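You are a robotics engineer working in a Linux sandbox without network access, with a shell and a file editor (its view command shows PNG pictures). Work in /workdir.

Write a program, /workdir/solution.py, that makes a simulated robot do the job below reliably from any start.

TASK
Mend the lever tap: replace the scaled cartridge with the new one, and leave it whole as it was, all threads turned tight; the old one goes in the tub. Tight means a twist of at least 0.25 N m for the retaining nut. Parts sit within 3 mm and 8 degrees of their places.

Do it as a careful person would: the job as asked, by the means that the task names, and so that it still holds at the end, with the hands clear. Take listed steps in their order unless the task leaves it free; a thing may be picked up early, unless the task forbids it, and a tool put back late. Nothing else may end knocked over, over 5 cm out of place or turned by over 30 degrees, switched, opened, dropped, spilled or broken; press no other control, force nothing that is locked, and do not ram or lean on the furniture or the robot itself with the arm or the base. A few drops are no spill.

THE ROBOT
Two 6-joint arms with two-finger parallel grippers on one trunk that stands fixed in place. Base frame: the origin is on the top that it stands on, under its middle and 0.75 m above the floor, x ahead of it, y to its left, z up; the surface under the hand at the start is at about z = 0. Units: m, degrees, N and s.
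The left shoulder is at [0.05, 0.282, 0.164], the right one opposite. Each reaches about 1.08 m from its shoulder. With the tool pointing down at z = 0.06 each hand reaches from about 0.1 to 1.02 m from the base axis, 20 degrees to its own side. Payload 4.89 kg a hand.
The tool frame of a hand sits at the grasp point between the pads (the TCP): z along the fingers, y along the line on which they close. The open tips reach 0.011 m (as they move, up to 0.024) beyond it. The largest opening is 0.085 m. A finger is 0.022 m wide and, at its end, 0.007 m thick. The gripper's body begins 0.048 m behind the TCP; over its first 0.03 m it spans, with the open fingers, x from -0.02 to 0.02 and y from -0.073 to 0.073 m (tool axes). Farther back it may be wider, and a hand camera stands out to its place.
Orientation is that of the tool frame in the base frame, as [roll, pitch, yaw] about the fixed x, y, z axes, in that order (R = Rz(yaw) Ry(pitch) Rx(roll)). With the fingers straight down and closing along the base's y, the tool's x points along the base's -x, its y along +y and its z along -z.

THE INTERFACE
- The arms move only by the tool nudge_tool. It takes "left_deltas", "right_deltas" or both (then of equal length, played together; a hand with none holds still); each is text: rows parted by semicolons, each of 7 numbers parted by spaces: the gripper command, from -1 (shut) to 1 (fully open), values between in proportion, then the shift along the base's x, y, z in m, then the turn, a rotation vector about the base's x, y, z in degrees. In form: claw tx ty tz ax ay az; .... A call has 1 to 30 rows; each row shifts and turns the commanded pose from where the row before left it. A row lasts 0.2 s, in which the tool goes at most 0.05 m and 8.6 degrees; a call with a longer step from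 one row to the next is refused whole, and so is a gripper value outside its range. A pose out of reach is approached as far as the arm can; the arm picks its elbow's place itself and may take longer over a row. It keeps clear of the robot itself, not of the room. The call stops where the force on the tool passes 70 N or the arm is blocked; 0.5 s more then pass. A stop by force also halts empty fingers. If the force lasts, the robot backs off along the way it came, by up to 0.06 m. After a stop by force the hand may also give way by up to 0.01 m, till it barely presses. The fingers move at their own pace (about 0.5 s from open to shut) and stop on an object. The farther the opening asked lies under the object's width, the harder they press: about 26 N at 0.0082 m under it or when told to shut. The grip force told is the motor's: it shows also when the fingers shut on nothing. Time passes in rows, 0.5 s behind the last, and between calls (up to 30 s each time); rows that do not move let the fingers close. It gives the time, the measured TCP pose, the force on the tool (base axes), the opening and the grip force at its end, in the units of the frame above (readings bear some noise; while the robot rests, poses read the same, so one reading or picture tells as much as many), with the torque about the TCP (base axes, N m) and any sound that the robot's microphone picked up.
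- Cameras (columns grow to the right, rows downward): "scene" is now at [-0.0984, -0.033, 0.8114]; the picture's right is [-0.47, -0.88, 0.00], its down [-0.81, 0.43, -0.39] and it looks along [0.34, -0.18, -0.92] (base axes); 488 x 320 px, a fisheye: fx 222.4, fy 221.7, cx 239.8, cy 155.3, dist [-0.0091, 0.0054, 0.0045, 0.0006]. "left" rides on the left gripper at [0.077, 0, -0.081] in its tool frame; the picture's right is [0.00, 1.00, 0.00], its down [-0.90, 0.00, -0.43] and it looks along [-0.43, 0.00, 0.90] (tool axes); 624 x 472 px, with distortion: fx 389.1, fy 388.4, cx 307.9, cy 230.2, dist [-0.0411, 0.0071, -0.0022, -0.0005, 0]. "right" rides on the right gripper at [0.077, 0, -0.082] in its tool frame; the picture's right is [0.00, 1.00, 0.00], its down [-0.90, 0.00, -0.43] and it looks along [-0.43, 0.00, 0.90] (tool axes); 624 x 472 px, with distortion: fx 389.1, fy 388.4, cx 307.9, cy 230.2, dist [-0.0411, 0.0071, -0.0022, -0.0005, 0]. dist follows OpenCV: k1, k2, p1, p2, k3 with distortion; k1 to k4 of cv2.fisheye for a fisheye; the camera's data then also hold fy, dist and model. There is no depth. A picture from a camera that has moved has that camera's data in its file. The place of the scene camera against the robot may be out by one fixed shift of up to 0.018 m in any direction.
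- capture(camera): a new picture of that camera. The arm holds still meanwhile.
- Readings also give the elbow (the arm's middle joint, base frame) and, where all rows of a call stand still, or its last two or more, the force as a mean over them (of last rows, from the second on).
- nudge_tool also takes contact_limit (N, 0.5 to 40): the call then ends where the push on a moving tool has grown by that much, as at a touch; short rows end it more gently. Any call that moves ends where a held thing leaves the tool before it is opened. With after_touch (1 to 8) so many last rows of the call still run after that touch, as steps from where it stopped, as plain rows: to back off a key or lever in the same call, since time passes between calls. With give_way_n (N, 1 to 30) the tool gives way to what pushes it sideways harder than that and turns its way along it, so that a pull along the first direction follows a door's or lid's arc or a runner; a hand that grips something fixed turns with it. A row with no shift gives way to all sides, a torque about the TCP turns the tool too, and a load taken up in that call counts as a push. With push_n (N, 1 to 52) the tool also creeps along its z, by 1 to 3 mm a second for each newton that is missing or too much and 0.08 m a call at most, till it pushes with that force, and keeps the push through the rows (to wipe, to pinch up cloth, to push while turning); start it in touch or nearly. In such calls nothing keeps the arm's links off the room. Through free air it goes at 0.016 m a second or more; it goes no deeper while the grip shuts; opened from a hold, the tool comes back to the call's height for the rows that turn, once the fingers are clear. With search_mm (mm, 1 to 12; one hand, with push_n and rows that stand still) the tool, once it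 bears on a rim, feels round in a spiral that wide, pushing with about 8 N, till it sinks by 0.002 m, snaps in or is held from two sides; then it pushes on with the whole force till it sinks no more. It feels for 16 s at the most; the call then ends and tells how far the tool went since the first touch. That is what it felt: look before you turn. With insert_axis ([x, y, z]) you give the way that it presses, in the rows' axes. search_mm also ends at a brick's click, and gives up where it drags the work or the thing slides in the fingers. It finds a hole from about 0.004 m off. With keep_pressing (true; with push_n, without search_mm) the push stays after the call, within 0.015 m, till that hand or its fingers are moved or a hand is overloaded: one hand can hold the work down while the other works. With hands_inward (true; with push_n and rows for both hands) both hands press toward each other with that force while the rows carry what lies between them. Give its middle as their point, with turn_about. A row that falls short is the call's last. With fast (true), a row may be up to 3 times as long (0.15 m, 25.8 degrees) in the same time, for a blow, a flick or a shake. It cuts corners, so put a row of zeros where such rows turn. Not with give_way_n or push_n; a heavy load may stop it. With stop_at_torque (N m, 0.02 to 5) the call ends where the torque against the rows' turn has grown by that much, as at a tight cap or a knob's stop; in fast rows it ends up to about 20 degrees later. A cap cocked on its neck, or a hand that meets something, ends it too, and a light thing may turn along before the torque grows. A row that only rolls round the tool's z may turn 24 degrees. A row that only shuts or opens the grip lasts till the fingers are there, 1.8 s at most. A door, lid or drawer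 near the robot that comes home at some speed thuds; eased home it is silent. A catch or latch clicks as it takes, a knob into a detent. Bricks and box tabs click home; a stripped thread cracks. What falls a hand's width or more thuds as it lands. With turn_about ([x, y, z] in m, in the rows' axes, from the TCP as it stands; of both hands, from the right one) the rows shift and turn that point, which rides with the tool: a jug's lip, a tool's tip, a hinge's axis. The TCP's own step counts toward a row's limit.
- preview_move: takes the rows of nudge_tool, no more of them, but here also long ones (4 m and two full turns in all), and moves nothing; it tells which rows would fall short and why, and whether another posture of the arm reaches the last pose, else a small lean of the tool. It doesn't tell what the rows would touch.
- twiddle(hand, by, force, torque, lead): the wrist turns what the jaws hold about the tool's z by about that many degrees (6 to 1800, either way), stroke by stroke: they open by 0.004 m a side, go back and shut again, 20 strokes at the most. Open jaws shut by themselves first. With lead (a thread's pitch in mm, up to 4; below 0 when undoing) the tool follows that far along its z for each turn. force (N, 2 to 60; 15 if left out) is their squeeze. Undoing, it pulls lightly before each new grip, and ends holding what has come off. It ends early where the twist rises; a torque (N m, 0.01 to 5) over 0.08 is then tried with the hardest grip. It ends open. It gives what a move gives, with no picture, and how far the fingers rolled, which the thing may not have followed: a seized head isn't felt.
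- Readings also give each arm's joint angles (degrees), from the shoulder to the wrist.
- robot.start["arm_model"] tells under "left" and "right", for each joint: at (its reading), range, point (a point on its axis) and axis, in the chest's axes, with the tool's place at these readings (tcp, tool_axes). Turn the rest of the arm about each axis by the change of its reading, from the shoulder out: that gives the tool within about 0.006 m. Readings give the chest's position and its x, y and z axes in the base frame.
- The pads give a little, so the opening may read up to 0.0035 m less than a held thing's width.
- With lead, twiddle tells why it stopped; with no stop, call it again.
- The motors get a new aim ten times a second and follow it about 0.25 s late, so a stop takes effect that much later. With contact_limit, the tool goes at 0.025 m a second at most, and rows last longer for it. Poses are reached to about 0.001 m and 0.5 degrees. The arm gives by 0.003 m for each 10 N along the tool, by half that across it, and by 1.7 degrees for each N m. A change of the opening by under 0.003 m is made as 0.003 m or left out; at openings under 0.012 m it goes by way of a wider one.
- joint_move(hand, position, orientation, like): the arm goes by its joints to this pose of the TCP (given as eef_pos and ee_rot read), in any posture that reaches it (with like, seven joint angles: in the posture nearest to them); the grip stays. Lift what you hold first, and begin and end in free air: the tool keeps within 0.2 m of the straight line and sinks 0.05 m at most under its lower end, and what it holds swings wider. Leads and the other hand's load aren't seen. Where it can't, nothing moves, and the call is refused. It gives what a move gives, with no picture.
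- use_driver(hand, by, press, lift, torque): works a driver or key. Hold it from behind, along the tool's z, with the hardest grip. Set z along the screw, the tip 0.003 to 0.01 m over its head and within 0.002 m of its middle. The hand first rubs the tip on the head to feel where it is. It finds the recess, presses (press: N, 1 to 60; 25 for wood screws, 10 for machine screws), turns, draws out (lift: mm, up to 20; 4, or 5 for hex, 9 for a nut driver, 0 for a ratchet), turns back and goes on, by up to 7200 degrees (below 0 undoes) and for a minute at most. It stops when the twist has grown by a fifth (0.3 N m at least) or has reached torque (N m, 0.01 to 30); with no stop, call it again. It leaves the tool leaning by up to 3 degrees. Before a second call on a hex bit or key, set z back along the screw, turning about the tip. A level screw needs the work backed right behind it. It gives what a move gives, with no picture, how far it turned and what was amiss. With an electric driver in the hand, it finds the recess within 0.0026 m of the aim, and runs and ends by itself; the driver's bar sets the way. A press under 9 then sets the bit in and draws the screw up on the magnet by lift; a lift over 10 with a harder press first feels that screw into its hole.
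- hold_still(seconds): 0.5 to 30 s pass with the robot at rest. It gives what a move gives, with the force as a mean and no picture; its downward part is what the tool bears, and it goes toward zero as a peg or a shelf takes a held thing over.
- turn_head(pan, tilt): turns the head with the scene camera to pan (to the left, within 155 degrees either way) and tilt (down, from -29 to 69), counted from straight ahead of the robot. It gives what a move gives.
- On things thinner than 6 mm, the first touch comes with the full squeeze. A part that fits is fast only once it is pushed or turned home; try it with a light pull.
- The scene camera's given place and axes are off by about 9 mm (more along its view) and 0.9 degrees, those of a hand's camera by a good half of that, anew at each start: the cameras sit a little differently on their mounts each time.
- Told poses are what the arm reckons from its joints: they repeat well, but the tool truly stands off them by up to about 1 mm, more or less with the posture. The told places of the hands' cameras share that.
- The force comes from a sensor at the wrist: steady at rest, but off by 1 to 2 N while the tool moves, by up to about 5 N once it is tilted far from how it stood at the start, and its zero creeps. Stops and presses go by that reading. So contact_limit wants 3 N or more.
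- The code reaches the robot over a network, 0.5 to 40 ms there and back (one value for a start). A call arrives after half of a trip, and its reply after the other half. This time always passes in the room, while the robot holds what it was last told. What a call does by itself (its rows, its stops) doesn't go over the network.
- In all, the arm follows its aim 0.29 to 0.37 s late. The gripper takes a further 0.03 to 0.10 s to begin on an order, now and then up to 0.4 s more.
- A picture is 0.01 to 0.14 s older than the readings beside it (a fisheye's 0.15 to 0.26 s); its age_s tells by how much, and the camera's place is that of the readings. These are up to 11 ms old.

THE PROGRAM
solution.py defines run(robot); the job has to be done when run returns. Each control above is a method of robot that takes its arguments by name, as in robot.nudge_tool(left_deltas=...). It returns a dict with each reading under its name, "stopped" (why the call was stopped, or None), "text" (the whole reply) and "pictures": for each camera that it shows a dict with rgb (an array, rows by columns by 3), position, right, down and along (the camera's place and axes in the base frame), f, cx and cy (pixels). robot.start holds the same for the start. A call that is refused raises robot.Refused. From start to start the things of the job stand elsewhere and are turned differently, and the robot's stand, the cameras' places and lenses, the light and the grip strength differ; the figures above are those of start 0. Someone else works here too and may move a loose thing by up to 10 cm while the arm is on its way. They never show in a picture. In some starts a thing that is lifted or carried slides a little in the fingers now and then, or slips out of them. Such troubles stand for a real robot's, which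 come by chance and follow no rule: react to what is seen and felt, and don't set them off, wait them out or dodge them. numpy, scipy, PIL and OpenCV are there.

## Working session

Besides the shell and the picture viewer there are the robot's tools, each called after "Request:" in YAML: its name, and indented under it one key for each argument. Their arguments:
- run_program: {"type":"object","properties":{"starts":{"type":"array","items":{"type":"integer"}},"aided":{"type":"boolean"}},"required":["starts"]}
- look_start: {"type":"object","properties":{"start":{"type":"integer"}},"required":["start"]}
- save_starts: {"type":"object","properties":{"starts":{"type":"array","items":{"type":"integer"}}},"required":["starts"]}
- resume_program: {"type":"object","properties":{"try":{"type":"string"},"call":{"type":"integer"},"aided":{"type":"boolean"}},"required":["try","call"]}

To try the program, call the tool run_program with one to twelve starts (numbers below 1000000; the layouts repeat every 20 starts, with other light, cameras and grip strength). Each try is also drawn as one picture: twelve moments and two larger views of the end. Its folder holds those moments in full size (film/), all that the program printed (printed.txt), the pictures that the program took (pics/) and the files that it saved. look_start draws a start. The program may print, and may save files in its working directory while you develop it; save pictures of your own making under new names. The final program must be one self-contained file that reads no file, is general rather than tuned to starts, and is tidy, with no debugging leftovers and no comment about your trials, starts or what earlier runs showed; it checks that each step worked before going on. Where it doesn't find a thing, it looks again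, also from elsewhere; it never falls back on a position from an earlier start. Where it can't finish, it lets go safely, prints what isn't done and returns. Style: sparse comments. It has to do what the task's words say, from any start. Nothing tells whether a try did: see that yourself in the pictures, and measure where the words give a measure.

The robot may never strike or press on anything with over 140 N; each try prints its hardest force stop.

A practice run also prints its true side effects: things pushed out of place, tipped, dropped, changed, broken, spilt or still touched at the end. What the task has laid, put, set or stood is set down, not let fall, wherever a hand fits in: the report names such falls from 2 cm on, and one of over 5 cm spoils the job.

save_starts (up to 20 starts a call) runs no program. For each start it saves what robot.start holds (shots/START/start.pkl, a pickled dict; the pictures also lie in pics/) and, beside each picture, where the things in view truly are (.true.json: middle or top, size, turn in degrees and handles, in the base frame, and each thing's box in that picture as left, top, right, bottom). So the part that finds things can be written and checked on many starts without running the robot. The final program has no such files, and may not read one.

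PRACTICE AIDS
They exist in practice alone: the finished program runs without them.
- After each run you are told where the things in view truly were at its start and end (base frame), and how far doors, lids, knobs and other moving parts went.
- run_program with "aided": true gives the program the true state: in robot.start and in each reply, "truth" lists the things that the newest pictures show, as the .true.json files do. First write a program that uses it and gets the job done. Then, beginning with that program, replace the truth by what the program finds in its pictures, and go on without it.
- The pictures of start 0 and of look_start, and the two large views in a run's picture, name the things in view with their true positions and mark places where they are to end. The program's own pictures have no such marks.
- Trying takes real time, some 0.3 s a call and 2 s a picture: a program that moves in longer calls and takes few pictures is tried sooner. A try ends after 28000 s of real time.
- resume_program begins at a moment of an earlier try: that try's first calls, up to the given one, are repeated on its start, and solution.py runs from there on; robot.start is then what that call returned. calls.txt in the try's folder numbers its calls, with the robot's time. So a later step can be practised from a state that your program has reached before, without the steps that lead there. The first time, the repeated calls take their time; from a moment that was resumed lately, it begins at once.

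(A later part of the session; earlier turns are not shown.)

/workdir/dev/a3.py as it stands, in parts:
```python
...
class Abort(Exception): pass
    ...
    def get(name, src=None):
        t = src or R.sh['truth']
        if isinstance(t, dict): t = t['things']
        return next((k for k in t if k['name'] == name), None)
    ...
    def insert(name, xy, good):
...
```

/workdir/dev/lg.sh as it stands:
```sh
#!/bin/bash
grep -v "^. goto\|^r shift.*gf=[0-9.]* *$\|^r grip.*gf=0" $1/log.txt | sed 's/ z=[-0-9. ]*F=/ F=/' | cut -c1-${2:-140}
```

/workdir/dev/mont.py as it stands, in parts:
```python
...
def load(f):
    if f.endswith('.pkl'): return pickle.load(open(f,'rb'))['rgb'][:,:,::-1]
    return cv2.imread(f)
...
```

```bash
cd /workdir; for s in 6 11 8; do echo "== $s"; awk '/inserted retaining/{f=1} /left retaining/{exit} f' runs/015_start$s/log.txt | grep -v "^r shift\|gf=0\.[0-9]" | sed 's/ w=[0-9]* t=[0-9.]*//; s/ gf=[0-9.]*//; s/rel=\[[^]]*\]//;s/ z=[-0-9. ]*F=/ F=/' | cut -c1-130; done
```

```text
== 6
   # inserted retaining nut:  [0.21, 0.02, 0.099] yaw=144.0 tilt=0
r roll p=211.7 18.9 111.8 yaw=178.8 F=-3.0 -7.2 0.8 T=0.01 -0.09 -0.55 gap=50.7  
r roll p=211.3 19.3 110.4 yaw=-119.6 F=-4.0 -5.3 2.9 T=-0.02 0.12 0.03 gap=50.7  
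   # screwed:  [0.211, 0.019, 0.098] yaw=-149.0 tilt=0
r grip p=210.0 19.2 108.7 yaw=179.8 F=-0.2 -4.1 0.2 T=-0.09 -0.06 0.01 gap=50.7  
r roll p=210.3 18.4 107.9 yaw=-120.3 F=0.0 -6.3 3.3 T=-0.20 -0.06 0.04 gap=50.7  
   # screwed:  [0.211, 0.019, 0.097] yaw=-88.0 tilt=0
r grip p=209.9 19.5 106.2 yaw=-179.7 F=-1.2 -3.1 0.8 T=-0.04 -0.14 0.00 gap=50.0  
r roll p=210.2 18.7 104.5 yaw=-120.2 F=-0.5 -4.1 3.1 T=0.21 0.12 -0.03 gap=50.0  
   # screwed:  [0.211, 0.019, 0.095] yaw=-29.0 tilt=0
r grip p=210.0 19.6 103.2 yaw=-179.9 F=0.0 -2.5 0.7 T=-0.09 -0.04 -0.02 gap=50.7  
r roll p=210.1 19.0 102.1 yaw=-120.4 F=-0.3 -4.0 3.2 T=0.03 0.01 -0.05 gap=50.7  
   # screwed:  [0.211, 0.019, 0.094] yaw=31.0 tilt=0
r grip p=209.9 19.5 101.5 yaw=-179.8 F=-0.2 -3.5 0.4 T=0.00 -0.06 -0.03 gap=50.7  
r roll p=209.4 18.2 100.2 yaw=-47.7 F=-12.6 -12.1 12.4 T=0.82 -0.81 -0.87 gap=50.7 ['STOP : the torque grew by the amount ']
   # screwed:  [0.209, 0.019, 0.093] yaw=162.0 tilt=0
r tighten p=209.6 18.0 100.2 yaw=-47.4 F=-6.1 -1.9 1.3 T=0.14 0.04 0.66 gap=50.7  
r hold_still p=209.7 18.1 100.2 yaw=-47.5 F=-6.1 -1.9 1.1 T=0.14 0.05 0.56 gap=50.7  
   # tighten:  [0.209, 0.018, 0.093] yaw=162.0 tilt=0
== 11
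   # inserted retaining nut:  [0.26, -0.03, 0.099] yaw=143.0 tilt=0
r roll p=260.1 -28.9 111.2 yaw=179.7 F=1.6 3.0 -1.3 T=0.11 -0.14 -0.40 gap=50.8  
r roll p=259.0 -28.1 109.5 yaw=-120.2 F=-3.0 6.5 1.6 T=-0.02 -0.13 0.04 gap=50.8  
   # screwed:  [0.258, -0.029, 0.098] yaw=-148.0 tilt=0
r grip p=259.8 -29.1 108.5 yaw=-179.9 F=0.1 2.9 0.2 T=-0.02 -0.05 0.01 gap=50.8  
r roll p=259.4 -28.0 107.1 yaw=-120.1 F=-3.7 5.0 4.1 T=0.14 -0.15 0.04 gap=50.8  
   # screwed:  [0.259, -0.029, 0.097] yaw=-89.0 tilt=0
r grip p=260.2 -29.5 105.6 yaw=179.8 F=-0.9 2.7 0.6 T=-0.04 -0.14 0.02 gap=50.0  
r roll p=259.5 -28.3 104.2 yaw=-120.1 F=-3.7 4.6 4.3 T=0.19 -0.08 0.00 gap=50.0  
   # screwed:  [0.259, -0.029, 0.095] yaw=-29.0 tilt=0
r grip p=260.6 -29.6 102.9 yaw=179.9 F=0.5 4.6 -0.3 T=-0.29 -0.13 0.00 gap=50.8  
r roll p=260.1 -28.6 101.6 yaw=-120.0 F=-1.5 5.1 1.6 T=0.00 -0.14 0.02 gap=50.8  
   # screwed:  [0.259, -0.03, 0.094] yaw=32.0 tilt=0
r grip p=260.3 -29.8 100.3 yaw=180.0 F=-0.3 1.3 0.7 T=0.08 -0.11 0.02 gap=50.8  
r roll p=259.5 -30.6 99.9 yaw=104.1 F=0.3 -1.5 0.3 T=0.17 0.19 -0.04 gap=50.8 ['STOP  the torque grew by the amount a']
   # screwed:  [0.259, -0.03, 0.094] yaw=-44.0 tilt=0
r tighten p=259.4 -30.6 99.8 yaw=101.6 F=-1.6 -1.4 0.7 T=0.13 -0.10 0.04 gap=50.8  
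r hold_still p=259.4 -30.6 99.8 yaw=101.6 F=-1.8 -2.4 2.4 T=0.18 0.16 0.07 gap=50.8  
   # tighten:  [0.259, -0.03, 0.094] yaw=-47.0 tilt=0
r tighten p=259.4 -30.6 99.8 yaw=98.7 F=-0.2 -0.7 -0.4 T=0.11 0.16 -0.06 gap=50.8  
r hold_still p=259.4 -30.6 99.8 yaw=98.6 F=-1.0 -0.6 0.2 T=-0.17 -0.20 -0.02 gap=50.8  
   # tighten:  [0.259, -0.03, 0.094] yaw=-50.0 tilt=0
r tighten p=259.3 -30.6 99.8 yaw=95.8 F=-0.4 -0.4 -0.6 T=0.04 -0.05 0.11 gap=50.8  
r hold_still p=259.3 -30.6 99.8 yaw=95.7 F=-0.8 -0.9 0.3 T=-0.13 -0.19 0.02 gap=50.8  
   # tighten:  [0.259, -0.03, 0.094] yaw=-53.0 tilt=0
r tighten p=259.3 -30.6 99.8 yaw=92.7 F=1.4 1.0 0.1 T=0.14 -0.09 -0.10 gap=50.8  
r hold_still p=259.3 -30.6 99.8 yaw=92.7 F=1.3 1.0 -0.1 T=0.19 -0.22 -0.12 gap=50.8  
   # tighten:  [0.259, -0.03, 0.094] yaw=-56.0 tilt=0
r tighten p=259.2 -30.6 99.8 yaw=89.6 F=1.1 1.2 -0.4 T=0.08 0.00 -0.11 gap=50.8  
r hold_still p=259.2 -30.6 99.8 yaw=89.6 F=1.7 0.9 -0.8 T=0.16 -0.30 -0.08 gap=50.8  
   # tighten:  [0.259, -0.03, 0.094] yaw=-59.0 tilt=0
r tighten p=259.2 -30.6 99.8 yaw=86.5 F=0.9 -0.7 0.5 T=0.25 0.56 -0.01 gap=50.8  
r hold_still p=259.2 -30.6 99.8 yaw=86.5 F=-2.0 -0.2 0.0 T=-0.12 -0.76 0.00 gap=50.8  
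   # tighten:  [0.259, -0.03, 0.094] yaw=-62.0 tilt=0
r tighten p=259.2 -30.6 99.8 yaw=83.5 F=-2.0 0.9 -0.9 T=-0.18 -0.81 0.09 gap=50.8  
r hold_still p=259.1 -30.6 99.8 yaw=83.5 F=1.1 0.3 0.2 T=0.18 0.03 -0.16 gap=50.8  
   # tighten:  [0.259, -0.03, 0.094] yaw=-65.0 tilt=0
r tighten p=259.1 -30.6 99.8 yaw=80.4 F=2.0 -0.3 -0.9 T=0.46 0.79 -0.26 gap=50.8  
r hold_still p=259.1 -30.6 99.8 yaw=80.4 F=2.1 1.8 -0.1 T=0.08 -0.64 -0.15 gap=50.8  
   # tighten:  [0.259, -0.03, 0.094] yaw=-68.0 tilt=0
r tighten p=259.1 -30.5 99.8 yaw=77.3 F=-3.9 -2.2 4.7 T=-0.02 0.03 0.41 gap=50.8  
r hold_still p=259.1 -30.5 99.8 yaw=77.3 F=-0.9 -2.3 4.2 T=0.35 1.29 0.20 gap=50.8  
   # tighten:  [0.259, -0.03, 0.094] yaw=-71.0 tilt=0
r tighten p=259.0 -30.4 99.8 yaw=74.6 F=-3.9 -0.3 1.7 T=-0.42 -1.13 0.19 gap=50.8  
r hold_still p=259.0 -30.4 99.8 yaw=74.6 F=-2.9 -1.2 1.5 T=0.20 -0.07 0.35 gap=50.8  
   # tighten:  [0.259, -0.03, 0.094] yaw=-73.0 tilt=0
r tighten p=259.0 -30.4 99.8 yaw=71.6 F=-1.1 -0.1 1.7 T=0.53 1.26 -0.12 gap=50.8  
r hold_still p=259.1 -30.4 99.8 yaw=71.6 F=-0.9 0.8 1.7 T=0.62 1.52 -0.10 gap=50.8  
   # tighten:  [0.259, -0.03, 0.094] yaw=-76.0 tilt=0
r tighten p=259.1 -30.4 99.8 yaw=68.8 F=-8.1 2.2 3.5 T=-0.58 -1.31 0.29 gap=50.8  
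r hold_still p=259.1 -30.4 99.8 yaw=68.7 F=-7.0 3.0 1.1 T=-0.49 -1.35 0.33 gap=50.8  
   # tighten:  [0.259, -0.03, 0.094] yaw=-79.0 tilt=0
== 8
   # inserted retaining nut:  [0.26, 0.019, 0.102] yaw=149.0 tilt=1
r roll p=261.3 18.4 114.1 yaw=179.6 F=0.4 -0.3 -0.8 T=0.03 0.04 -0.01 gap=50.8  
r roll p=260.3 19.2 110.5 yaw=-120.7 F=-2.7 2.5 -3.0 T=0.04 0.02 0.03 gap=50.8  
   # screwed:  [0.26, 0.02, 0.099] yaw=29.0 tilt=0
r grip p=260.1 19.6 111.0 yaw=-179.8 F=0.2 -2.5 -0.6 T=-0.06 -0.01 -0.02 gap=50.8  
r roll p=260.2 19.2 109.6 yaw=-120.2 F=2.0 -2.6 4.5 T=0.01 0.00 0.02 gap=50.8  
   # screwed:  [0.26, 0.02, 0.098] yaw=88.0 tilt=0
r grip p=260.1 19.9 107.7 yaw=-180.0 F=1.1 -3.0 -0.6 T=-0.08 0.00 -0.01 gap=50.0  
r roll p=260.3 19.8 106.5 yaw=-119.8 F=-0.6 -4.4 2.6 T=-0.16 -0.30 0.02 gap=50.0  
   # screwed:  [0.26, 0.02, 0.097] yaw=149.0 tilt=0
r grip p=260.2 20.0 105.3 yaw=-179.9 F=0.2 -0.4 -0.5 T=0.09 -0.02 0.00 gap=50.8  
r roll p=260.4 19.7 104.2 yaw=-120.2 F=0.8 -1.1 2.1 T=-0.11 -0.02 -0.01 gap=50.8  
   # screwed:  [0.26, 0.02, 0.095] yaw=-151.0 tilt=0
r grip p=259.8 19.8 103.1 yaw=-179.7 F=0.8 0.6 -0.7 T=-0.01 -0.11 -0.03 gap=50.8  
r roll p=260.0 19.6 102.2 yaw=-120.0 F=0.7 -4.5 1.9 T=0.04 -0.08 0.02 gap=50.8  
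   # screwed:  [0.26, 0.02, 0.094] yaw=-91.0 tilt=0
r grip p=260.1 20.0 101.3 yaw=179.9 F=-0.4 -3.8 0.0 T=0.04 0.01 -0.02 gap=50.0  
r roll p=260.1 20.2 100.4 yaw=-10.5 F=-2.7 -1.9 0.6 T=0.25 -0.07 -0.44 gap=50.4 ['STOP : the torque grew by the amount ']
   # screwed:  [0.26, 0.02, 0.093] yaw=78.0 tilt=0
r tighten p=260.2 20.2 100.5 yaw=-9.7 F=1.6 1.4 -1.7 T=-0.10 -0.16 0.40 gap=50.4  
r hold_still p=260.2 20.2 100.5 yaw=-9.8 F=-0.1 -0.1 -1.7 T=-0.03 -0.19 0.32 gap=50.4  
   # tighten:  [0.26, 0.02, 0.093] yaw=79.0 tilt=0
r tighten p=260.2 20.2 100.5 yaw=-12.6 F=1.1 0.7 -1.3 T=0.23 -0.20 0.52 gap=50.0  
r hold_still p=260.2 20.2 100.5 yaw=-12.8 F=1.0 1.0 -1.6 T=0.42 -0.25 0.45 gap=50.0  
   # tighten:  [0.26, 0.02, 0.093] yaw=76.0 tilt=0
r tighten p=260.2 20.2 100.4 yaw=-15.4 F=0.4 -0.9 0.4 T=-0.02 0.01 0.60 gap=50.0  
r hold_still p=260.2 20.2 100.4 yaw=-15.6 F=0.4 -0.7 -0.6 T=0.54 -0.18 0.50 gap=50.0  
   # tighten:  [0.26, 0.02, 0.093] yaw=73.0 tilt=0
r tighten p=260.1 20.2 100.4 yaw=-18.0 F=0.5 -1.5 -0.5 T=0.12 -0.01 0.79 gap=50.0  
r hold_still p=260.1 20.2 100.4 yaw=-18.2 F=0.3 -1.7 0.6 T=-0.01 0.18 0.63 gap=50.0  
   # tighten:  [0.26, 0.02, 0.093] yaw=71.0 tilt=0
```

```bash
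cd /workdir; for s in 4 13 17; do echo "== $s"; grep "^r press\|^r tug\|^r ease\|# pushed\|# left" runs/015_start$s/log.txt | sed 's/ w=[0-9]* t=[0-9.]*//; s/ gf=[0-9.]*//; s/rel=\[[^]]*\]//;s/ yaw=[-0-9. ]*z=[-0-9. ]*F=/ F=/; s/T=.*gap=[0-9.]*//; s/p=[-0-9.]* [-0-9.]*//' | cut -c1-70 | sed 's/^r //' | tr '\n' '|' | sed 's/# left/\n#left/g; s/  */ /g'; echo; done; grep -m1 "out of reach" runs/015_start17/log.txt | cut -c100-400;  sed -n 6,7p runs/015_start4/log.txt | cut -c1-900
```

```text
== 4
press5 129.9 F=-0.6 -1.2 3.9 |tug 130.9 F=-0.4 -0.8 0.4 |tug 130.8 F=-0.3 -0.6 0.3 |press12 129.6 F=-2.1 -0.4 10.0 |tug 129.7 F=0.0 0.1 0.8 |tug 129.7 F=-0.3 -0.2 0.9 |press20 129.5 F=-3.6 -1.5 17.8 |tug 129.6 F=-0.7 1.7 3.8 |tug 129.7 F=0.1 0.0 0.9 |press32 129.3 F=-3.2 -4.0 29.4 |tug 129.4 F=-0.5 -1.2 6.8 |tug 129.4 F=-0.3 -0.6 4.0 |ease 129.4 F=-1.1 -1.5 6.6 | # pushed: [0.259, 0.019, 0.089] yaw=-90.0 tilt=0| 
#left new cartridge: [0.259, 0.019, 0.089] yaw=-90.0 tilt=0| 
#left thrust ring: [0.26, 0.019, 0.099] yaw=-90.0 tilt=0| 
#left retaining nut: [0.26, 0.019, 0.093] yaw=32.0 tilt=0|press5 102.5 F=-1.0 -0.9 3.2 |tug 103.4 F=-0.4 -0.4 -0.2 |tug 103.4 F=-0.1 -0.5 -0.2 |press12 102.4 F=-2.6 -3.3 10.5 |tug 102.6 F=-1.0 -0.8 0.7 |tug 102.6 F=-0.7 -0.4 0.4 |press20 102.1 F=-4.0 -4.4 19.8 |tug 102.5 F=-1.0 -1.4 1.4 |tug 102.5 F=-0.5 -0.2 0.3 |press32 97.7 F=-4.4 -5.7 23.4 ['heard: snap']|tug 98.2 F=-1.0 -1.2 4.7 ['heard: pop']|tug 98.2 F=-0.9 -1.0 4.5 |ease 98.2 F=1.2 -0.5 5.7 | # pushed: [0.26, 0.02, 0.094] yaw=-90.0 tilt=0| 
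#left shroud: [0.26, 0.02, 0.095] yaw=-90.0 tilt=0|press5 137.0 F=-0.5 -1.0 2.9 |tug 137.6 F=-0.4 -0.4 -1.1 |tug 137.6 F=-0.4 -0.4 -1.2 |press12 136.9 F=-2.0 -3.2 11.4 |tug 137.4 F=-0.7 -1.0 -0.4 |tug 137.9 F=-0.6 -1.0 -0.6 |press20 136.9 F=-3.0 -4.3 18.3 |tug 137.1 F=-0.2 -0.9 1.7 |tug 137.2 F=-0.4 -0.6 0.8 |press32 134.0 F=-1.5 -5.3 24.0 |tug 134.3 F=-0.8 -1.2 4.3 |tug 134.3 F=-0.7 -1.2 4.2 |ease 134.3 F=1.1 -0.9 6.1 | # pushed: [0.23, 0.02, 0.125] yaw=-90.0 tilt=0| 
#left tap lever: [0.229, 0.02, 0.125] yaw=-90.0 tilt=0|
== 13
press5 130.9 F=-0.1 -0.3 3.2 |tug 131.6 F=-0.2 -0.5 0.2 |tug 132.6 F=0.0 -0.5 -0.1 |press12 130.4 F=-0.1 -1.0 10.4 |tug 130.5 F=0.9 0.4 0.3 |tug 130.5 F=0.7 0.4 0.5 |press20 130.2 F=-0.8 -2.2 17.8 |tug 130.3 F=1.4 0.2 3.0 |tug 130.4 F=0.4 -0.1 0.4 |press32 129.5 F=-2.2 -5.9 28.3 |tug 129.5 F=-0.8 -2.1 7.0 |tug 129.5 F=-0.2 -1.0 4.2 |ease 129.5 F=-1.3 -2.4 9.5 | # pushed: [0.258, 0.019, 0.089] yaw=-87.0 tilt=0| 
#left new cartridge: [0.258, 0.019, 0.089] yaw=-87.0 tilt=0| 
#left thrust ring: [0.261, 0.021, 0.099] yaw=-90.0 tilt=0| 
#left retaining nut: [0.261, 0.02, 0.093] yaw=-157.0 tilt=0|press5 103.8 F=-1.8 1.6 4.8 |tug 104.6 F=0.0 3.6 -0.7 |tug 104.7 F=-0.2 3.4 -0.7 |press12 103.5 F=-1.4 1.8 10.1 |tug 103.8 F=-0.2 4.3 1.1 |tug 103.8 F=-0.2 4.0 1.1 |press20 103.4 F=-2.4 0.6 18.3 |tug 103.7 F=0.5 1.4 3.6 |tug 103.7 F=0.4 1.5 3.7 |press32 97.7 F=-2.9 0.0 20.2 ['heard: snap']|tug 97.9 F=-0.2 4.8 3.6 |tug 97.9 F=0.4 4.9 0.3 |ease 97.9 F=-0.8 3.9 5.6 | # pushed: [0.261, 0.019, 0.094] yaw=-90.0 tilt=0| 
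#left shroud: [0.261, 0.019, 0.094] yaw=-90.0 tilt=0|press5 136.1 F=0.3 -0.9 2.7 |tug 136.6 F=0.1 -0.7 -1.9 |tug 136.6 F=0.3 -0.6 -1.5 |press12 135.9 F=-1.8 -3.2 10.2 |tug 136.1 F=-0.4 -0.9 0.9 |tug 136.1 F=-0.1 -0.6 -1.0 |press20 134.9 F=-2.7 -4.1 15.1 ['heard: snap']|tug 134.9 F=-0.3 -1.2 3.1 |tug 134.9 F=-0.1 -0.8 0.0 |press32 131.4 F=-2.4 -5.0 22.1 |tug 131.3 F=2.7 1.2 3.8 |tug 131.3 F=2.3 1.0 3.6 |ease 131.3 F=1.8 0.7 5.8 | # pushed: [0.23, 0.019, 0.124] yaw=-90.0 tilt=0| 
#left tap lever: [0.23, 0.019, 0.124] yaw=-90.0 tilt=0|
== 17
press5 130.8 F=0.1 -1.0 5.0 |tug 131.5 F=0.6 -0.2 -0.8 |tug 132.0 F=0.7 -0.1 -1.0 |press12 130.5 F=-1.1 -3.4 12.3 |tug 130.7 F=0.4 -0.3 0.0 |tug 131.3 F=0.3 -0.2 -1.2 |press20 130.3 F=-2.2 -5.2 19.6 |tug 130.5 F=0.6 -0.6 0.2 |tug 130.5 F=0.8 -0.5 0.1 |press32 129.2 F=-1.7 -6.0 27.9 |tug 129.3 F=0.4 -1.1 5.0 |tug 129.3 F=0.3 -1.2 5.2 |ease 129.2 F=1.1 -0.5 6.7 | # pushed: [0.21, 0.069, 0.089] yaw=-86.0 tilt=0| 
#left new cartridge: [0.21, 0.069, 0.089] yaw=-86.0 tilt=0| 
#left thrust ring: [0.212, 0.068, 0.099] yaw=-90.0 tilt=0| 
#left retaining nut: [0.21, 0.069, 0.094] yaw=-85.0 tilt=0|press5 103.0 F=0.0 -1.8 4.9 |tug 103.9 F=0.7 -0.8 -0.8 |tug 104.9 F=0.7 -0.6 -0.9 |press12 102.7 F=-1.3 -3.9 12.7 |tug 103.0 F=0.3 -1.5 0.5 |tug 103.0 F=0.4 -1.0 -0.2 |press20 101.9 F=-2.0 -5.4 17.5 ['heard: snap']|tug 101.9 F=0.4 -0.7 -0.4 |tug 101.9 F=0.4 -0.7 -0.4 |press32 98.0 F=-1.9 -7.2 23.6 |tug 98.3 F=0.5 -1.2 2.8 ['heard: pop']|tug 98.3 F=0.5 -0.9 2.9 |ease 98.3 F=0.3 -1.3 4.8 | # pushed: [0.211, 0.069, 0.094] yaw=-90.0 tilt=0| 
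#left shroud: [0.211, 0.069, 0.094] yaw=-90.0 tilt=0|press5 135.9 F=0.6 -1.0 2.5 |tug 136.4 F=0.5 -0.7 -1.9 |tug 136.5 F=0.6 -0.6 -1.9 |press12 135.4 F=-0.6 -2.5 9.3 |tug 135.6 F=0.5 -0.5 0.1 |tug 135.6 F=0.4 -0.7 0.1 |press20 134.4 F=-1.3 -3.6 14.6 ['heard: snap']|tug 134.4 F=0.1 -0.6 2.6 |tug 134.4 F=0.2 -0.5 -0.3 |press32 132.7 F=-2.9 -6.8 26.0 |tug 132.7 F=-0.1 -1.7 4.7 |tug 132.7 F=-0.3 -1.7 4.7 |ease 132.7 F=2.1 -0.2 6.5 | # pushed: [0.18, 0.07, 0.124] yaw=-90.0 tilt=0| 
#left tap lever: [0.18, 0.07, 0.124] yaw=-90.0 tilt=0|
.8 gf=0.1 ['right hand out of reach, approached as far as the arm can: row 2 (row 2: joint 6 at its end (1 is at the shoulder); short by 0.022 m and 2.0 degrees)']
{'stopped': None, 'text': 'right hand would fall short: row 2 (row 2: joint 6 at its end (1 is at the shoulder); short by 0.001 m and 4.0 degrees; another posture of the arm reaches the last pose)', 'right hand would fall short': 'row 2 (row 2: joint 6 at its end (1 is at the shoulder); short by 0.001 m and 4.0 degrees; another posture of the arm reaches the last pose)', 'truth': [{'name': 'new cartridge', 'centre': [0.177, 0.197, 0.041], 'size': [0.035, 0.039, 0.072], 'yaw': -1.0, 'tilt': 0, 'foot_top_z': [0.005, 0.077]}, {'name': 'shroud', 'centre': [0.26, 0.02, 0.094], 'size': [0.057, 0.057, 0.03], 'yaw': -90.0, 'tilt': 0, 'foot_top_z': [0.079, 0.109]}, {'name': 'tap lever', 'centre': [0.229, 0.02, 0.124], 'size': [0.046, 0.107, 0.03], 'yaw': -90.0, 'tilt': 0, 'foot_top_z': [0.109, 0.139]}, {'name': 'scrap tray', 'top': [0.22, -0.145, 0.009], 'size': [0.114, 0.084], 'yaw': -90.0}, {'n
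r goto w=18 t=11.9 p=259.7 19.3 260.6 yaw=0.1 z=-0.4 0.2 F=0.3 0.3 0.4 T=-0.05 0.01 -0.01 gap=85.3 gf=0.1  
```

```bash
cd /workdir; python3 - <<'E'
import pickle,glob,numpy as np,cv2
p=pickle.load(open('runs/015_start4/002_cal.pkl','rb'))
print({k:v for k,v in p.items() if k not in('rgb','truth')})
ims=[]
for d in sorted(glob.glob('runs/01[345]_start*')):
    ims.append(cv2.resize(pickle.load(open(d+'/001_over.pkl','rb'))['rgb'][::-1,::-1,::-1],None,fx=.5,fy=.5,interpolation=cv2.INTER_AREA))
ims.append(ims[0]*0)
cv2.imwrite('v/a.png',np.vstack([np.hstack(ims[k:k+5]) for k in range(0,15,5)]))
E
```

```text
{'position': array([0.1846, 0.0209, 0.3436]), 'right': array([-0.0038,  1.    ,  0.0045]), 'down': array([0.9047, 0.0016, 0.4261]), 'along': array([ 0.4261,  0.0057, -0.9047]), 'f': 389.1, 'cx': 307.9, 'cy': 230.2, 'fy': 388.4, 'dist': array([-0.0411,  0.0071, -0.0022, -0.0005,  0.    ]), 'model': 'radial', 'age_s': 0.047, 'tcp': array([0.2597, 0.0193, 0.2606]), 'rot': array([[-0.99997411, -0.00172095, -0.0069873 ],
       [-0.00174529,  0.99999243,  0.00347846],
       [ 0.00698126,  0.00349057, -0.99996954]])}
```

View /workdir/v/a.png

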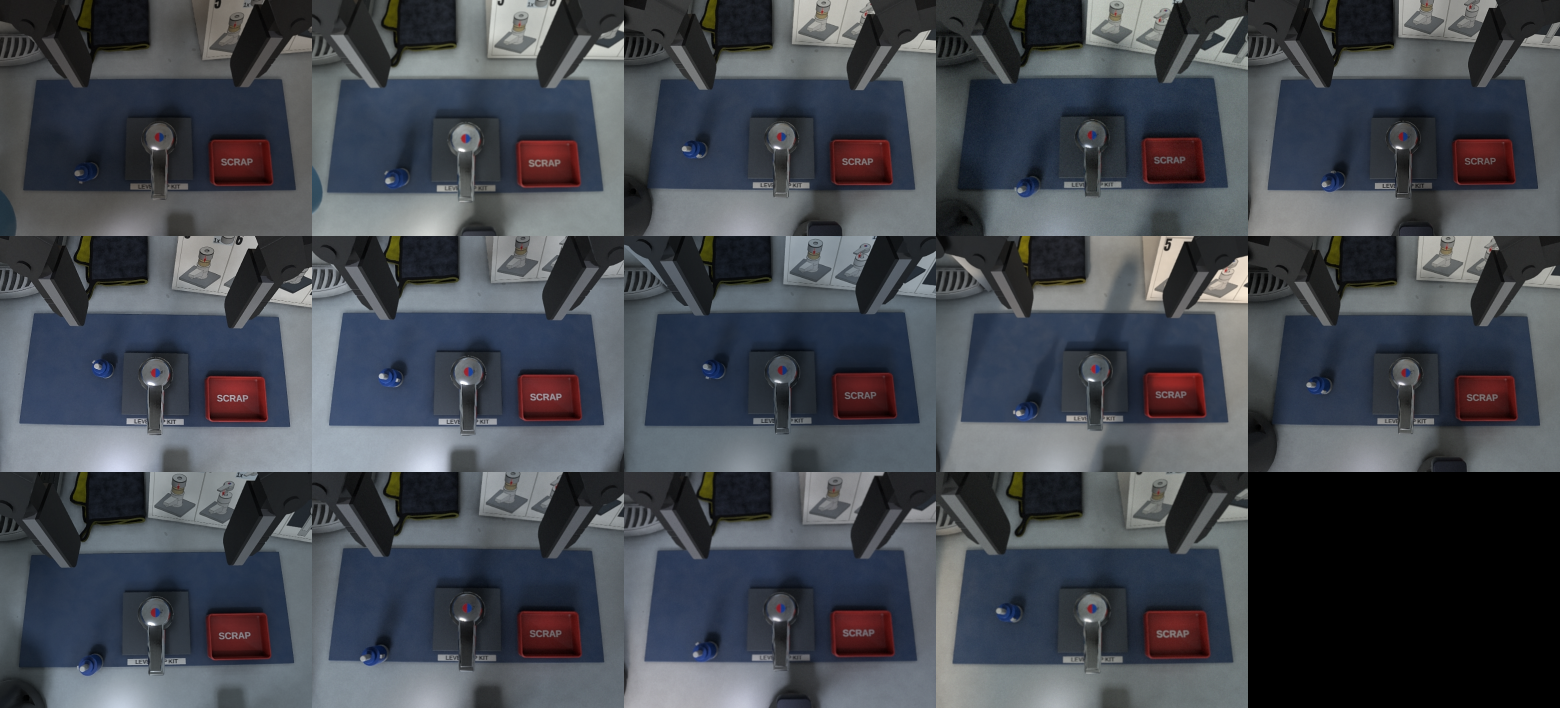

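```bash
cd /workdir; cat > dev/v0.py <<'E'
import math, cv2, numpy as np
from scipy.optimize import least_squares
from scipy.spatial.transform import Rotation as Rot

class View:
    def __init__(self, pic, mount=np.zeros(6)):
        self.pic = pic
        self.rgb = np.asarray(pic["rgb"], np.float32)
        self.focal = np.array([pic["f"], pic.get("fy", pic["f"])])
        self.centre = np.array([pic["cx"], pic["cy"]])
        self.dist = np.asarray(pic.get("dist", np.zeros(5)), float)
        self.fisheye = pic.get("model") == "fisheye"
        self.place(mount)
    def place(self, mount):
        pic = self.pic
        axes = np.column_stack([pic["right"], pic["down"], pic["along"]])
        self.origin = np.asarray(pic["position"]) + axes @ mount[:3]
        self.axes = axes @ Rot.from_rotvec(mount[3:]).as_matrix()
        return self
    def project(self, points):
        c = (points - self.origin) @ self.axes
        xy = c[..., :2] / np.maximum(c[..., 2:], 0.02)
        return self.centre + self.focal * self.bend(xy)
    def bend(self, xy):
        k = self.dist
        r2 = (xy ** 2).sum(-1, keepdims=True)
        if self.fisheye:
            r = np.sqrt(r2) + 1e-9
            t = np.arctan(r)
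            return xy * t * (1 + k[0] * t ** 2 + k[1] * t ** 4 + k[2] * t ** 6 + k[3] * t ** 8) / r
        x, y = xy[..., :1], xy[..., 1:]
        skew = np.concatenate([2 * k[2] * x * y + k[3] * (r2 + 2 * x * x), k[2] * (r2 + 2 * y * y) + 2 * k[3] * x * y], -1)
        return xy * (1 + k[0] * r2 + k[1] * r2 ** 2) + skew
    def on_plane(self, uv, z):
        seen = (np.asarray(uv, float) - self.centre) / self.focal
        xy = seen.copy()
        for _ in range(12):
            xy += seen - self.bend(xy)
        ray = np.concatenate([xy, np.ones_like(xy[..., :1])], -1) @ self.axes.T
        return self.origin + ray * (z - self.origin[2]) / ray[..., 2:]

DOT_Z, DOT_R = 0.1312, 0.0065
def tints(rgb):
    r, g, b = np.moveaxis(rgb, -1, 0)
    top = rgb.max(-1) + 12
    return (r - np.maximum(g, b)) / top, (b - np.maximum(r, g)) / top

def find_dot(view, z=DOT_Z):
    red, blue = tints(cv2.GaussianBlur(view.rgb, (0, 0), 0.6))
    n, lab, st, cen = cv2.connectedComponentsWithStats((red > 0.3).astype(np.uint8))
    best = None
    for i in range(1, n):
        if st[i, 4] < 15: continue
        p = view.on_plane(cen[i], z)
        if np.linalg.norm(p - view.origin) > 0.6: continue
        s = np.arange(-56, 57) * 0.00025
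        G = p + np.stack([*np.meshgrid(s, s, indexing='ij'), np.zeros((len(s),) * 2)], -1)
        uv = view.project(G).astype(np.float32)
        R, B = (cv2.remap(m, uv, None, cv2.INTER_LINEAR) for m in (red, blue))
        halves = []
        for m, lo in ((R, 0.3), (B, 0.25)):
            k, l, s2, c2 = cv2.connectedComponentsWithStats((m > lo).astype(np.uint8))
            if k < 2: break
            area = s2[1:, 4] * 0.00025 ** 2 / (np.pi * DOT_R ** 2 / 2)
            near = np.hypot(*(c2[1:] - 56).T) * 0.00025
            j = np.argmin(abs(area - 1) + 5 * (near > 0.008))
            halves.append((l == j + 1, area[j]))
        if len(halves) < 2: continue
        (a, A), (b, Bb) = halves
        pa, pb = G[a].mean(0), G[b].mean(0)
        span = np.linalg.norm(pa - pb)
        err = abs(A - 1) + abs(Bb - 1) + abs(span / (0.85 * DOT_R) - 1) * 2
        hull = cv2.convexHull(np.argwhere(a | b).astype(np.int32)); M = cv2.moments(hull)
        c = p + np.array([M['m10'] / M['m00'] - 56, M['m01'] / M['m00'] - 56, 0]) * 0.00025
        if best is None or err < best[0]:
            best = (err, c, math.degrees(math.atan2(*(pa - pb)[1::-1])) - 90, A, Bb, span, math.sqrt(M['m00'] / np.pi) * .25)
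    return best

def calibrate(views, pixels, guess, zprior=1e3):
    def err(x):
        e = [v.place(x[:6]).project(x[6:]) - uv for v, uv in zip(views, pixels)]
        return np.concatenate([np.ravel(e) / 0.4, x[:3] / 0.004, x[3:6] / 0.008, [(x[8] - DOT_Z) / zprior]])
    s = least_squares(err, np.r_[np.zeros(6), guess], x_scale=0.001)
    return s.x[:6], s.x[6:], np.sqrt((err(s.x)[:2 * len(views)] ** 2).mean()) * 0.4
E
cat > dev/t0.py <<'E'
import sys; sys.path.insert(0,'dev')
from v0 import *
import pickle,glob
np.set_printoptions(precision=1,suppress=True,linewidth=200)
M={}
for d in sorted(glob.glob('runs/01[345]_start*')):
    fs=sorted(glob.glob(d+'/0*.pkl'))[:12]
    P=[pickle.load(open(f,'rb')) for f in fs]
    t=P[0]['truth']; t=t['things'] if isinstance(t,dict) else t
    tap=np.array([k for k in t if k['name']=='shroud'][0]['centre'][:2])
    V=[View(p) for p in P]; D=[find_dot(v) for v in V]
    px=[v.project(x[1]) for v,x in zip(V,D)]
    m,c,rms=calibrate(V[:11],px[:11],D[1][1])
    V=[View(p,m) for p in P]; D=[find_dot(v,c[2]) for v in V]
    M[d]=m
    print(d[5:],'m',m[:3]*1000,np.degrees(m[3:]),'c',(c-np.r_[tap,0])*1000,'rms %.2f'%rms,'err %.2f'%max(x[0] for x in D),'hd',np.array([x[2] for x in D])[[0,1,3,4,5,6,10,11]],'r %.2f'%D[4][6], 'A %.2f %.2f'%D[0][3:5])
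pickle.dump(M,open('dev/mounts.pkl','wb'))
E
python3 dev/t0.py
```

```text
013_start1 m [1.2 1.1 0.8] [-0.5  0.2  0.1] c [  0.5  -1.8 132.6] rms 0.49 err 0.67 hd [-0.2 -0.7 -1.2  0.  -0.5  6.8  0.   0.3] r 7.02 A 1.11 1.00
013_start3 m [-2.3  3.9  5.7] [-0.2 -0.6 -0.1] c [  0.5  -1.7 133.6] rms 0.30 err 0.62 hd [ 0.5 -0.4 -1.9  0.   0.   2.5 -0.4 -0.8] r 6.86 A 0.98 0.99
014_start17 m [-1.   2.1 -8. ] [-0.4  0.2 -0.1] c [  0.7  -1.1 133.4] rms 0.48 err 0.70 hd [-0.2 -0.9 -2.  -0.3  0.1  3.5 -0.5  0.1] r 7.01 A 1.05 1.07
014_start5 m [-4.1 -2.  -2.9] [-0.4  0.   0.1] c [  1.1  -2.2 132.2] rms 0.29 err 0.75 hd [-0.5 -0.5 -1.8 -0.1 -0.1  3.8 -0.3  0.3] r 6.97 A 1.02 1.13
014_start7 m [-2.4  1.  -3.1] [-0.3 -0.2  0.1] c [ -1.3  -1.9 133. ] rms 0.27 err 0.78 hd [ 0.8 -0.5 -1.1 -0.5  1.4  2.8 -0.5 -0.3] r 7.07 A 1.11 1.15
014_start9 m [-0.9  3.4 -0.9] [-0.2 -0.3 -0.9] c [ -1.4   0.3 131.8] rms 0.55 err 0.81 hd [-0.3 -1.9 -1.3 -0.4 -0.5  4.9 -0.5  0.3] r 7.05 A 1.04 1.17
015_start11 m [1.5 0.7 4.9] [-0.1 -0.5 -0.1] c [  1.3   0.7 132.6] rms 0.74 err 1.00 hd [-0.3 -0.6 -0.6 -1.  -0.1 12.7 -0.8 -0.3] r 7.06 A 0.97 1.19
015_start13 m [ 1.5 -3.3  3.1] [-0.6  0.1  0.5] c [  0.2   1.4 132.7] rms 0.64 err 0.74 hd [-0.2 -0.4 -1.3 -0.3  0.1  8.5 -1.5 -0.5] r 7.08 A 0.96 1.19
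015_start15 m [ 2.6 -5.6 -5.3] [-0.5  0.  -0.1] c [ -0.3   1.8 128.9] rms 0.39 err 0.88 hd [ 0.2 -0.2 -1.3 -0.5  0.6  5.1 -0.2 -0.1] r 7.20 A 1.07 1.16
015_start17 m [-1.4  2.8 -9.2] [-0.3  0.3 -0.4] c [  0.8  -1.1 134.7] rms 0.39 err 0.70 hd [ 0.7 -0.8 -1.9  0.  -0.8  3.1 -0.1  0.2] r 7.01 A 1.05 1.09
015_start25 m [-2.9  8.2  2.5] [-0.4 -0.2  0.6] c [  0.1   2.4 134.7] rms 0.65 err 0.69 hd [ 0.4 -0.6 -2.  -0.3  0.3  3.5 -0.5 -0.3] r 7.03 A 1.01 1.16
015_start4 m [-2.4  1.5  6.3] [ 0.1 -0.2 -0.3] c [  1.1   1.9 131.4] rms 0.49 err 0.86 hd [-0.3 -0.6 -2.1 -0.2 -0.5  2.9 -0.2  0. ] r 7.18 A 1.06 1.25
015_start6 m [-1.   1.7 -0.9] [-0.1  0.1 -0.1] c [ -0.4  -1.6 133.2] rms 0.77 err 1.02 hd [ 0.6 -0.6 -1.  -0.1  0.4  8.8  0.1  0.8] r 7.26 A 0.99 1.24
015_start8 m [-4.   0.5 14.1] [-0.3  0.2  0.1] c [  2.1   0.6 130.9] rms 0.42 err 0.66 hd [ 0.5  0.6 -1.1  0.  -0.1  4.3  0.2  0.5] r 6.92 A 0.99 1.00
```

```bash
cd /workdir; cat > dev/t1.py <<'E'
import sys; sys.path.insert(0,'dev')
from v0 import *
import pickle,glob
np.set_printoptions(precision=1,suppress=True,linewidth=200)
for d in sorted(glob.glob('runs/01[345]_start*')):
    fs=sorted(glob.glob(d+'/0*.pkl'))[:12]
    P=[pickle.load(open(f,'rb')) for f in fs]
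    t=P[0]['truth']; t=t['things'] if isinstance(t,dict) else t
    tap=np.array([k for k in t if k['name']=='shroud'][0]['centre'][:2])
    V=[View(p) for p in P]; D=[find_dot(v) for v in V]
    px=[v.project(x[1]) for v,x in zip(V,D)]
    out=[]
    for idx in ([1,2,7,8],[3,4,5,6]):
        m,c,rms=calibrate([V[i] for i in idx],[px[i] for i in idx],D[1][1],0.0001)
        out+= [(c[:2]-tap)*1000,'%.2f'%rms]
    def err(x):
        e=[]
        for p,v,uv in zip(P[:11],V,px):
            v.place(x[:6]); T=Rot.from_rotvec([x[9],x[10],0]).as_matrix()
            v.origin=p['tcp']+T@(v.origin-p['tcp']); v.axes=T@v.axes
            e.append(v.project(x[6:9])-uv)
        return np.r_[np.ravel(e)/.3,x[:3]/.004,x[3:6]/.008,x[9:]/.01]
    s=least_squares(err,np.r_[np.zeros(6),D[1][1],0,0],x_scale=.001); x=s.x
    print(d[5:],'high',*out[:2],'low',*out[2:],'| tilt',np.degrees(x[9:]).round(2)*10,'c',(x[6:9]-np.r_[tap,0])*1000,'rms %.2f'%(np.sqrt((err(x)[:22]**2).mean())*.3), 'grip',(np.r_[tap]-P[11]['tcp'][:2])*1000)
E
python3 dev/t1.py
```

```text
013_start1 high [ 0.4 -1.9] 0.43 low [ 0.6 -1.8] 0.54 | tilt [ 0.1 -0.8] c [  0.6  -1.8 131.8] rms 0.48 grip [-0.2  0. ]
013_start3 high [ 0.5 -1.8] 0.27 low [ 0.4 -1.7] 0.32 | tilt [-0.3  0.9] c [  0.3  -1.8 134.3] rms 0.29 grip [ 0.6 -0.4]
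014_start17 high [ 0.8 -1.1] 0.39 low [ 0.7 -1.1] 0.61 | tilt [-0.6 -0.2] c [  0.8  -1.1 133.6] rms 0.47 grip [-0.7  0. ]
014_start5 high [ 1.1 -2.2] 0.31 low [ 1.1 -2.3] 0.38 | tilt [-0.4  0.2] c [  1.1  -2.3 132.4] rms 0.29 grip [ 0.1 -0.3]
014_start7 high [-1.3 -1.9] 0.22 low [-1.3 -1.9] 0.34 | tilt [0.  0.1] c [ -1.4  -1.9 133.3] rms 0.27 grip [0.3 0. ]
014_start9 high [-1.4  0.4] 0.49 low [-1.4  0.2] 0.75 | tilt [-1.   0.2] c [ -1.4   0.2 132.1] rms 0.54 grip [ 0.  -0.5]
015_start11 high [1.5 0.6] 0.70 low [1.3 0.7] 0.94 | tilt [0.2 1.8] c [  1.1   0.7 134. ] rms 0.72 grip [-0.2  0.1]
015_start13 high [0.4 1.6] 0.41 low [0.1 1.3] 0.76 | tilt [-0.1  2.2] c [ -0.1   1.4 134.2] rms 0.61 grip [0.  0.2]
015_start15 high [-0.2  1.6] 0.34 low [-0.4  1.8] 0.46 | tilt [1.1 1.1] c [ -0.4   1.9 129.8] rms 0.36 grip [-0.5 -0.1]
015_start17 high [ 0.7 -1. ] 0.41 low [ 0.9 -1.1] 0.33 | tilt [-1.4 -1.5] c [  1.   -1.2 133.9] rms 0.33 grip [ 0.3 -0.2]
015_start25 high [0.5 2.5] 0.69 low [0.1 2.4] 0.63 | tilt [-1.   2.6] c [ -0.1   2.3 137. ] rms 0.59 grip [ 0.1 -0.7]
015_start4 high [1.3 2.1] 0.49 low [1.  1.8] 0.48 | tilt [-1.3  2. ] c [  0.8   1.7 133.1] rms 0.43 grip [-0.4 -0.2]
015_start6 high [-0.1 -1.7] 0.63 low [-0.5 -1.7] 0.95 | tilt [-0.5  2.5] c [ -0.7  -1.7 135.6] rms 0.73 grip [ 0.3 -0.5]
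015_start8 high [2.4 0.6] 0.33 low [2.  0.6] 0.43 | tilt [0.6 2.3] c [  1.8   0.7 132.5] rms 0.37 grip [-0.2 -0.1]
```

```bash
cd /workdir; python3 - <<'E'
import pickle,glob,numpy as np
from scipy.spatial.transform import Rotation as Rot
np.set_printoptions(precision=2,suppress=True,linewidth=200)
for d in ['runs/015_start4','runs/014_start5']:
    print(d)
    for f in sorted(glob.glob(d+'/0*.pkl'))[:10]:
        p=pickle.load(open(f,'rb'))
        A=np.column_stack([p['right'],p['down'],p['along']])
        print((p['rot'].T@(p['position']-p['tcp']))*1000,Rot.from_matrix(p['rot'].T@A).as_euler('xyz',degrees=True),p['tcp']*1000)
E
```

```text
runs/015_start4
[ 76.03   1.81 -82.63] [-25.54   0.03  89.9 ] [279.9  20.1 329.7]
[ 75.67   2.02 -82.47] [-25.62   0.06  89.88] [259.7  19.3 260.6]
[ 78.87   0.55 -82.62] [-25.4   -0.    89.91] [259.8  20.5 260.1]
[ 78.86   0.63 -82.81] [-25.38   0.02  89.89] [260.6  20.  175. ]
[ 75.55   1.74 -82.48] [-25.54   0.11  89.88] [260.4  19.9 174.9]
[ 75.24  -1.03 -82.56] [-25.59   0.    89.93] [259.6  19.5 175.5]
[ 77.94  -1.79 -82.77] [-25.42  -0.03  89.88] [259.5  20.3 175.3]
[ 78.38  -1.52 -82.6 ] [-25.48  -0.07  89.94] [260.3  19.9 259. ]
[ 74.88  -0.9  -82.64] [-25.53  -0.07  89.94] [260.7  19.8 259.6]
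[ 75.99   1.63 -82.71] [-25.53   0.11  89.9 ] [299.7  79.8 210. ]
runs/014_start5
[ 75.71  -2.   -82.6 ] [-25.44   0.08  90.07] [280.  120.7 330. ]
[ 75.82  -1.79 -82.74] [-25.43   0.1   90.03] [260.  119.6 260.2]
[ 75.71   1.72 -82.8 ] [-25.48  -0.04  90.04] [260.1 119.7 260.1]
[ 75.55   1.76 -82.9 ] [-25.46  -0.03  90.02] [260.3 120.4 174.4]
[ 75.68  -1.64 -82.83] [-25.46   0.    90.1 ] [259.8 120.4 174.5]
[ 78.81  -1.05 -82.77] [-25.47   0.07  90.09] [259.8 120.7 174.7]
[ 78.46   1.78 -82.54] [-25.55  -0.03  90.01] [259.8 119.2 175.2]
[ 78.14   1.67 -82.56] [-25.52  -0.    90.08] [260.  119.3 259.9]
[ 78.76  -1.27 -82.67] [-25.54   0.08  90.08] [260.2 120.6 260.6]
[ 75.94  -1.79 -82.56] [-25.45   0.07  90.08] [300.2 180.4 209.6]
```

```bash
cd /workdir; python3 - <<'E'
s=open('dev/v0.py').read()
s=s.replace('''        self.origin = np.asarray(pic["position"]) + axes @ mount[:3]
''','''        self.origin = pic["tcp"] + pic["rot"] @ (np.array([0.077, 0, -0.082]) + mount[:3])
''')
open('dev/v0.py','w').write(s)
E
python3 dev/t0.py | cut -c1-150
```

```text
013_start1 m [-1.   1.5 -0. ] [-0.6  0.2  0.3] c [ -0.6  -0.2 131.7] rms 0.43 err 0.69 hd [-0.4 -0.9 -1.7 -0.1 -0.3  7.1 -0.1  0.3] r 7.07 A 1.12 1.01
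013_start3 m [-5.9 -2.5  4.9] [-0.2 -0.5 -0.1] c [ -0.2   0.3 131.7] rms 0.30 err 0.61 hd [ 0.5 -0.5 -1.7  0.1  0.1  2.5 -0.3 -0.6] r 6.85 A 0.98 0.99
014_start17 m [ 0.4 -1.1 -9.2] [-0.1  0.2 -0.2] c [ -0.2   0.3 134.3] rms 0.37 err 0.67 hd [-0.2 -0.7 -1.4 -0.   0.   2.7 -0.4  0.5] r 6.97 A 1.05 1.0
014_start5 m [ 3.2 -3.6 -2.2] [-0.5 -0.1  0.3] c [ -0.1  -0.4 131.7] rms 0.44 err 0.76 hd [-0.9 -0.8 -2.3 -0.4 -0.6  3.9 -0.8 -0.2] r 6.97 A 1.03 1.14
014_start7 m [ 1.1 -2.5 -2.5] [-0.5 -0.3  0.2] c [ -0.2  -0.1 131.2] rms 0.37 err 0.79 hd [ 0.6 -0.5 -1.3 -0.4  1.   2.6 -0.6 -0. ] r 7.09 A 1.12 1.16
014_start9 m [-3.  -1.1 -1.9] [-0.1 -0.2 -1. ] c [  0.4   0.5 131.2] rms 0.49 err 0.81 hd [-0.2 -1.8 -1.3 -0.5 -0.5  4.9 -0.5  0.4] r 7.03 A 1.04 1.16
015_start11 m [-1.7  1.4  5.7] [-0.4 -0.5 -0.1] c [ -0.   -0.6 129.7] rms 0.69 err 1.03 hd [-0.2 -0.9 -1.2 -0.7  0.3 12.7 -0.5 -0.2] r 7.12 A 0.97 1.2
015_start13 m [0.6 1.2 3.4] [-0.4  0.2  0.6] c [ -0.1  -0.3 133.6] rms 0.56 err 0.73 hd [-0.3 -0.6 -1.4 -0.7  0.2  8.9 -1.3 -0.5] r 7.04 A 0.96 1.17
015_start15 m [ 6.9  2.6 -2.5] [-0.4  0.  -0. ] c [  0.2  -0.  128.3] rms 0.31 err 0.86 hd [ 0.  -0.3 -1.4 -0.5  0.6  5.1 -0.4 -0.2] r 7.20 A 1.07 1.1
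015_start17 m [ 2.1 -1.2 -7.9] [-0.4  0.2 -0.3] c [ -0.2   0.3 131.8] rms 0.46 err 0.75 hd [ 0.5 -0.8 -2.  -0.2 -0.5  3.3 -0.2 -0.2] r 7.06 A 1.06 1.1
015_start25 m [-7.1 -3.1  0.2] [-0.4 -0.1  0.7] c [  0.3   0.7 133.3] rms 0.73 err 0.69 hd [ 0.1 -0.5 -2.1 -0.6  0.3  3.4 -0.6 -0.4] r 7.02 A 1.01 1.1
015_start4 m [-3.7 -2.4  5.4] [ 0.1 -0.2 -0.2] c [ -0.1   0.1 129.8] rms 0.50 err 0.88 hd [-0.1 -0.8 -2.1 -0.3 -0.2  2.2 -0.  -0. ] r 7.23 A 1.07 1.25
015_start6 m [-1.4 -1.  -1.1] [-0.1  0.1  0. ] c [  0.1  -0.  132.3] rms 0.82 err 1.01 hd [ 0.4 -0.6 -1.5 -0.4  0.4  8.4 -0.1  0.5] r 7.26 A 0.99 1.24
015_start8 m [-7.1 -3.8 12.8] [-0.2  0.2  0.1] c [  0.8  -0.2 130.7] rms 0.46 err 0.62 hd [ 0.4  0.6 -1.4  0.2 -0.1  4.3  0.4  0.5] r 6.90 A 0.99 0.99
```

```bash
cd /workdir; python3 - <<'E'
import sys; sys.path.insert(0,'dev')
from v0 import *
import pickle,glob
M=pickle.load(open('dev/mounts.pkl','rb'))
rows=[]
for d in ['runs/015_start11','runs/015_start6','runs/015_start15','runs/013_start1']:
    ims=[]
    for f in sorted(glob.glob(d+'/0*.pkl'))[:10]:
        v=View(pickle.load(open(f,'rb')),M[d]); c=find_dot(v)[1]
        s=np.arange(-75,75)*0.0002
        G=c+np.stack([*np.meshgrid(-s,-s,indexing='ij'),np.zeros((150,150))],-1)
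        im=cv2.remap(v.rgb[:,:,::-1].astype('u1'),v.project(G).astype('f4'),None,cv2.INTER_CUBIC)
        cv2.circle(im,(75,75),35,(0,255,0)); ims.append(im)
    rows.append(np.hstack(ims))
cv2.imwrite('v/a.png',np.vstack(rows))
E
```

```text
(no output)
```

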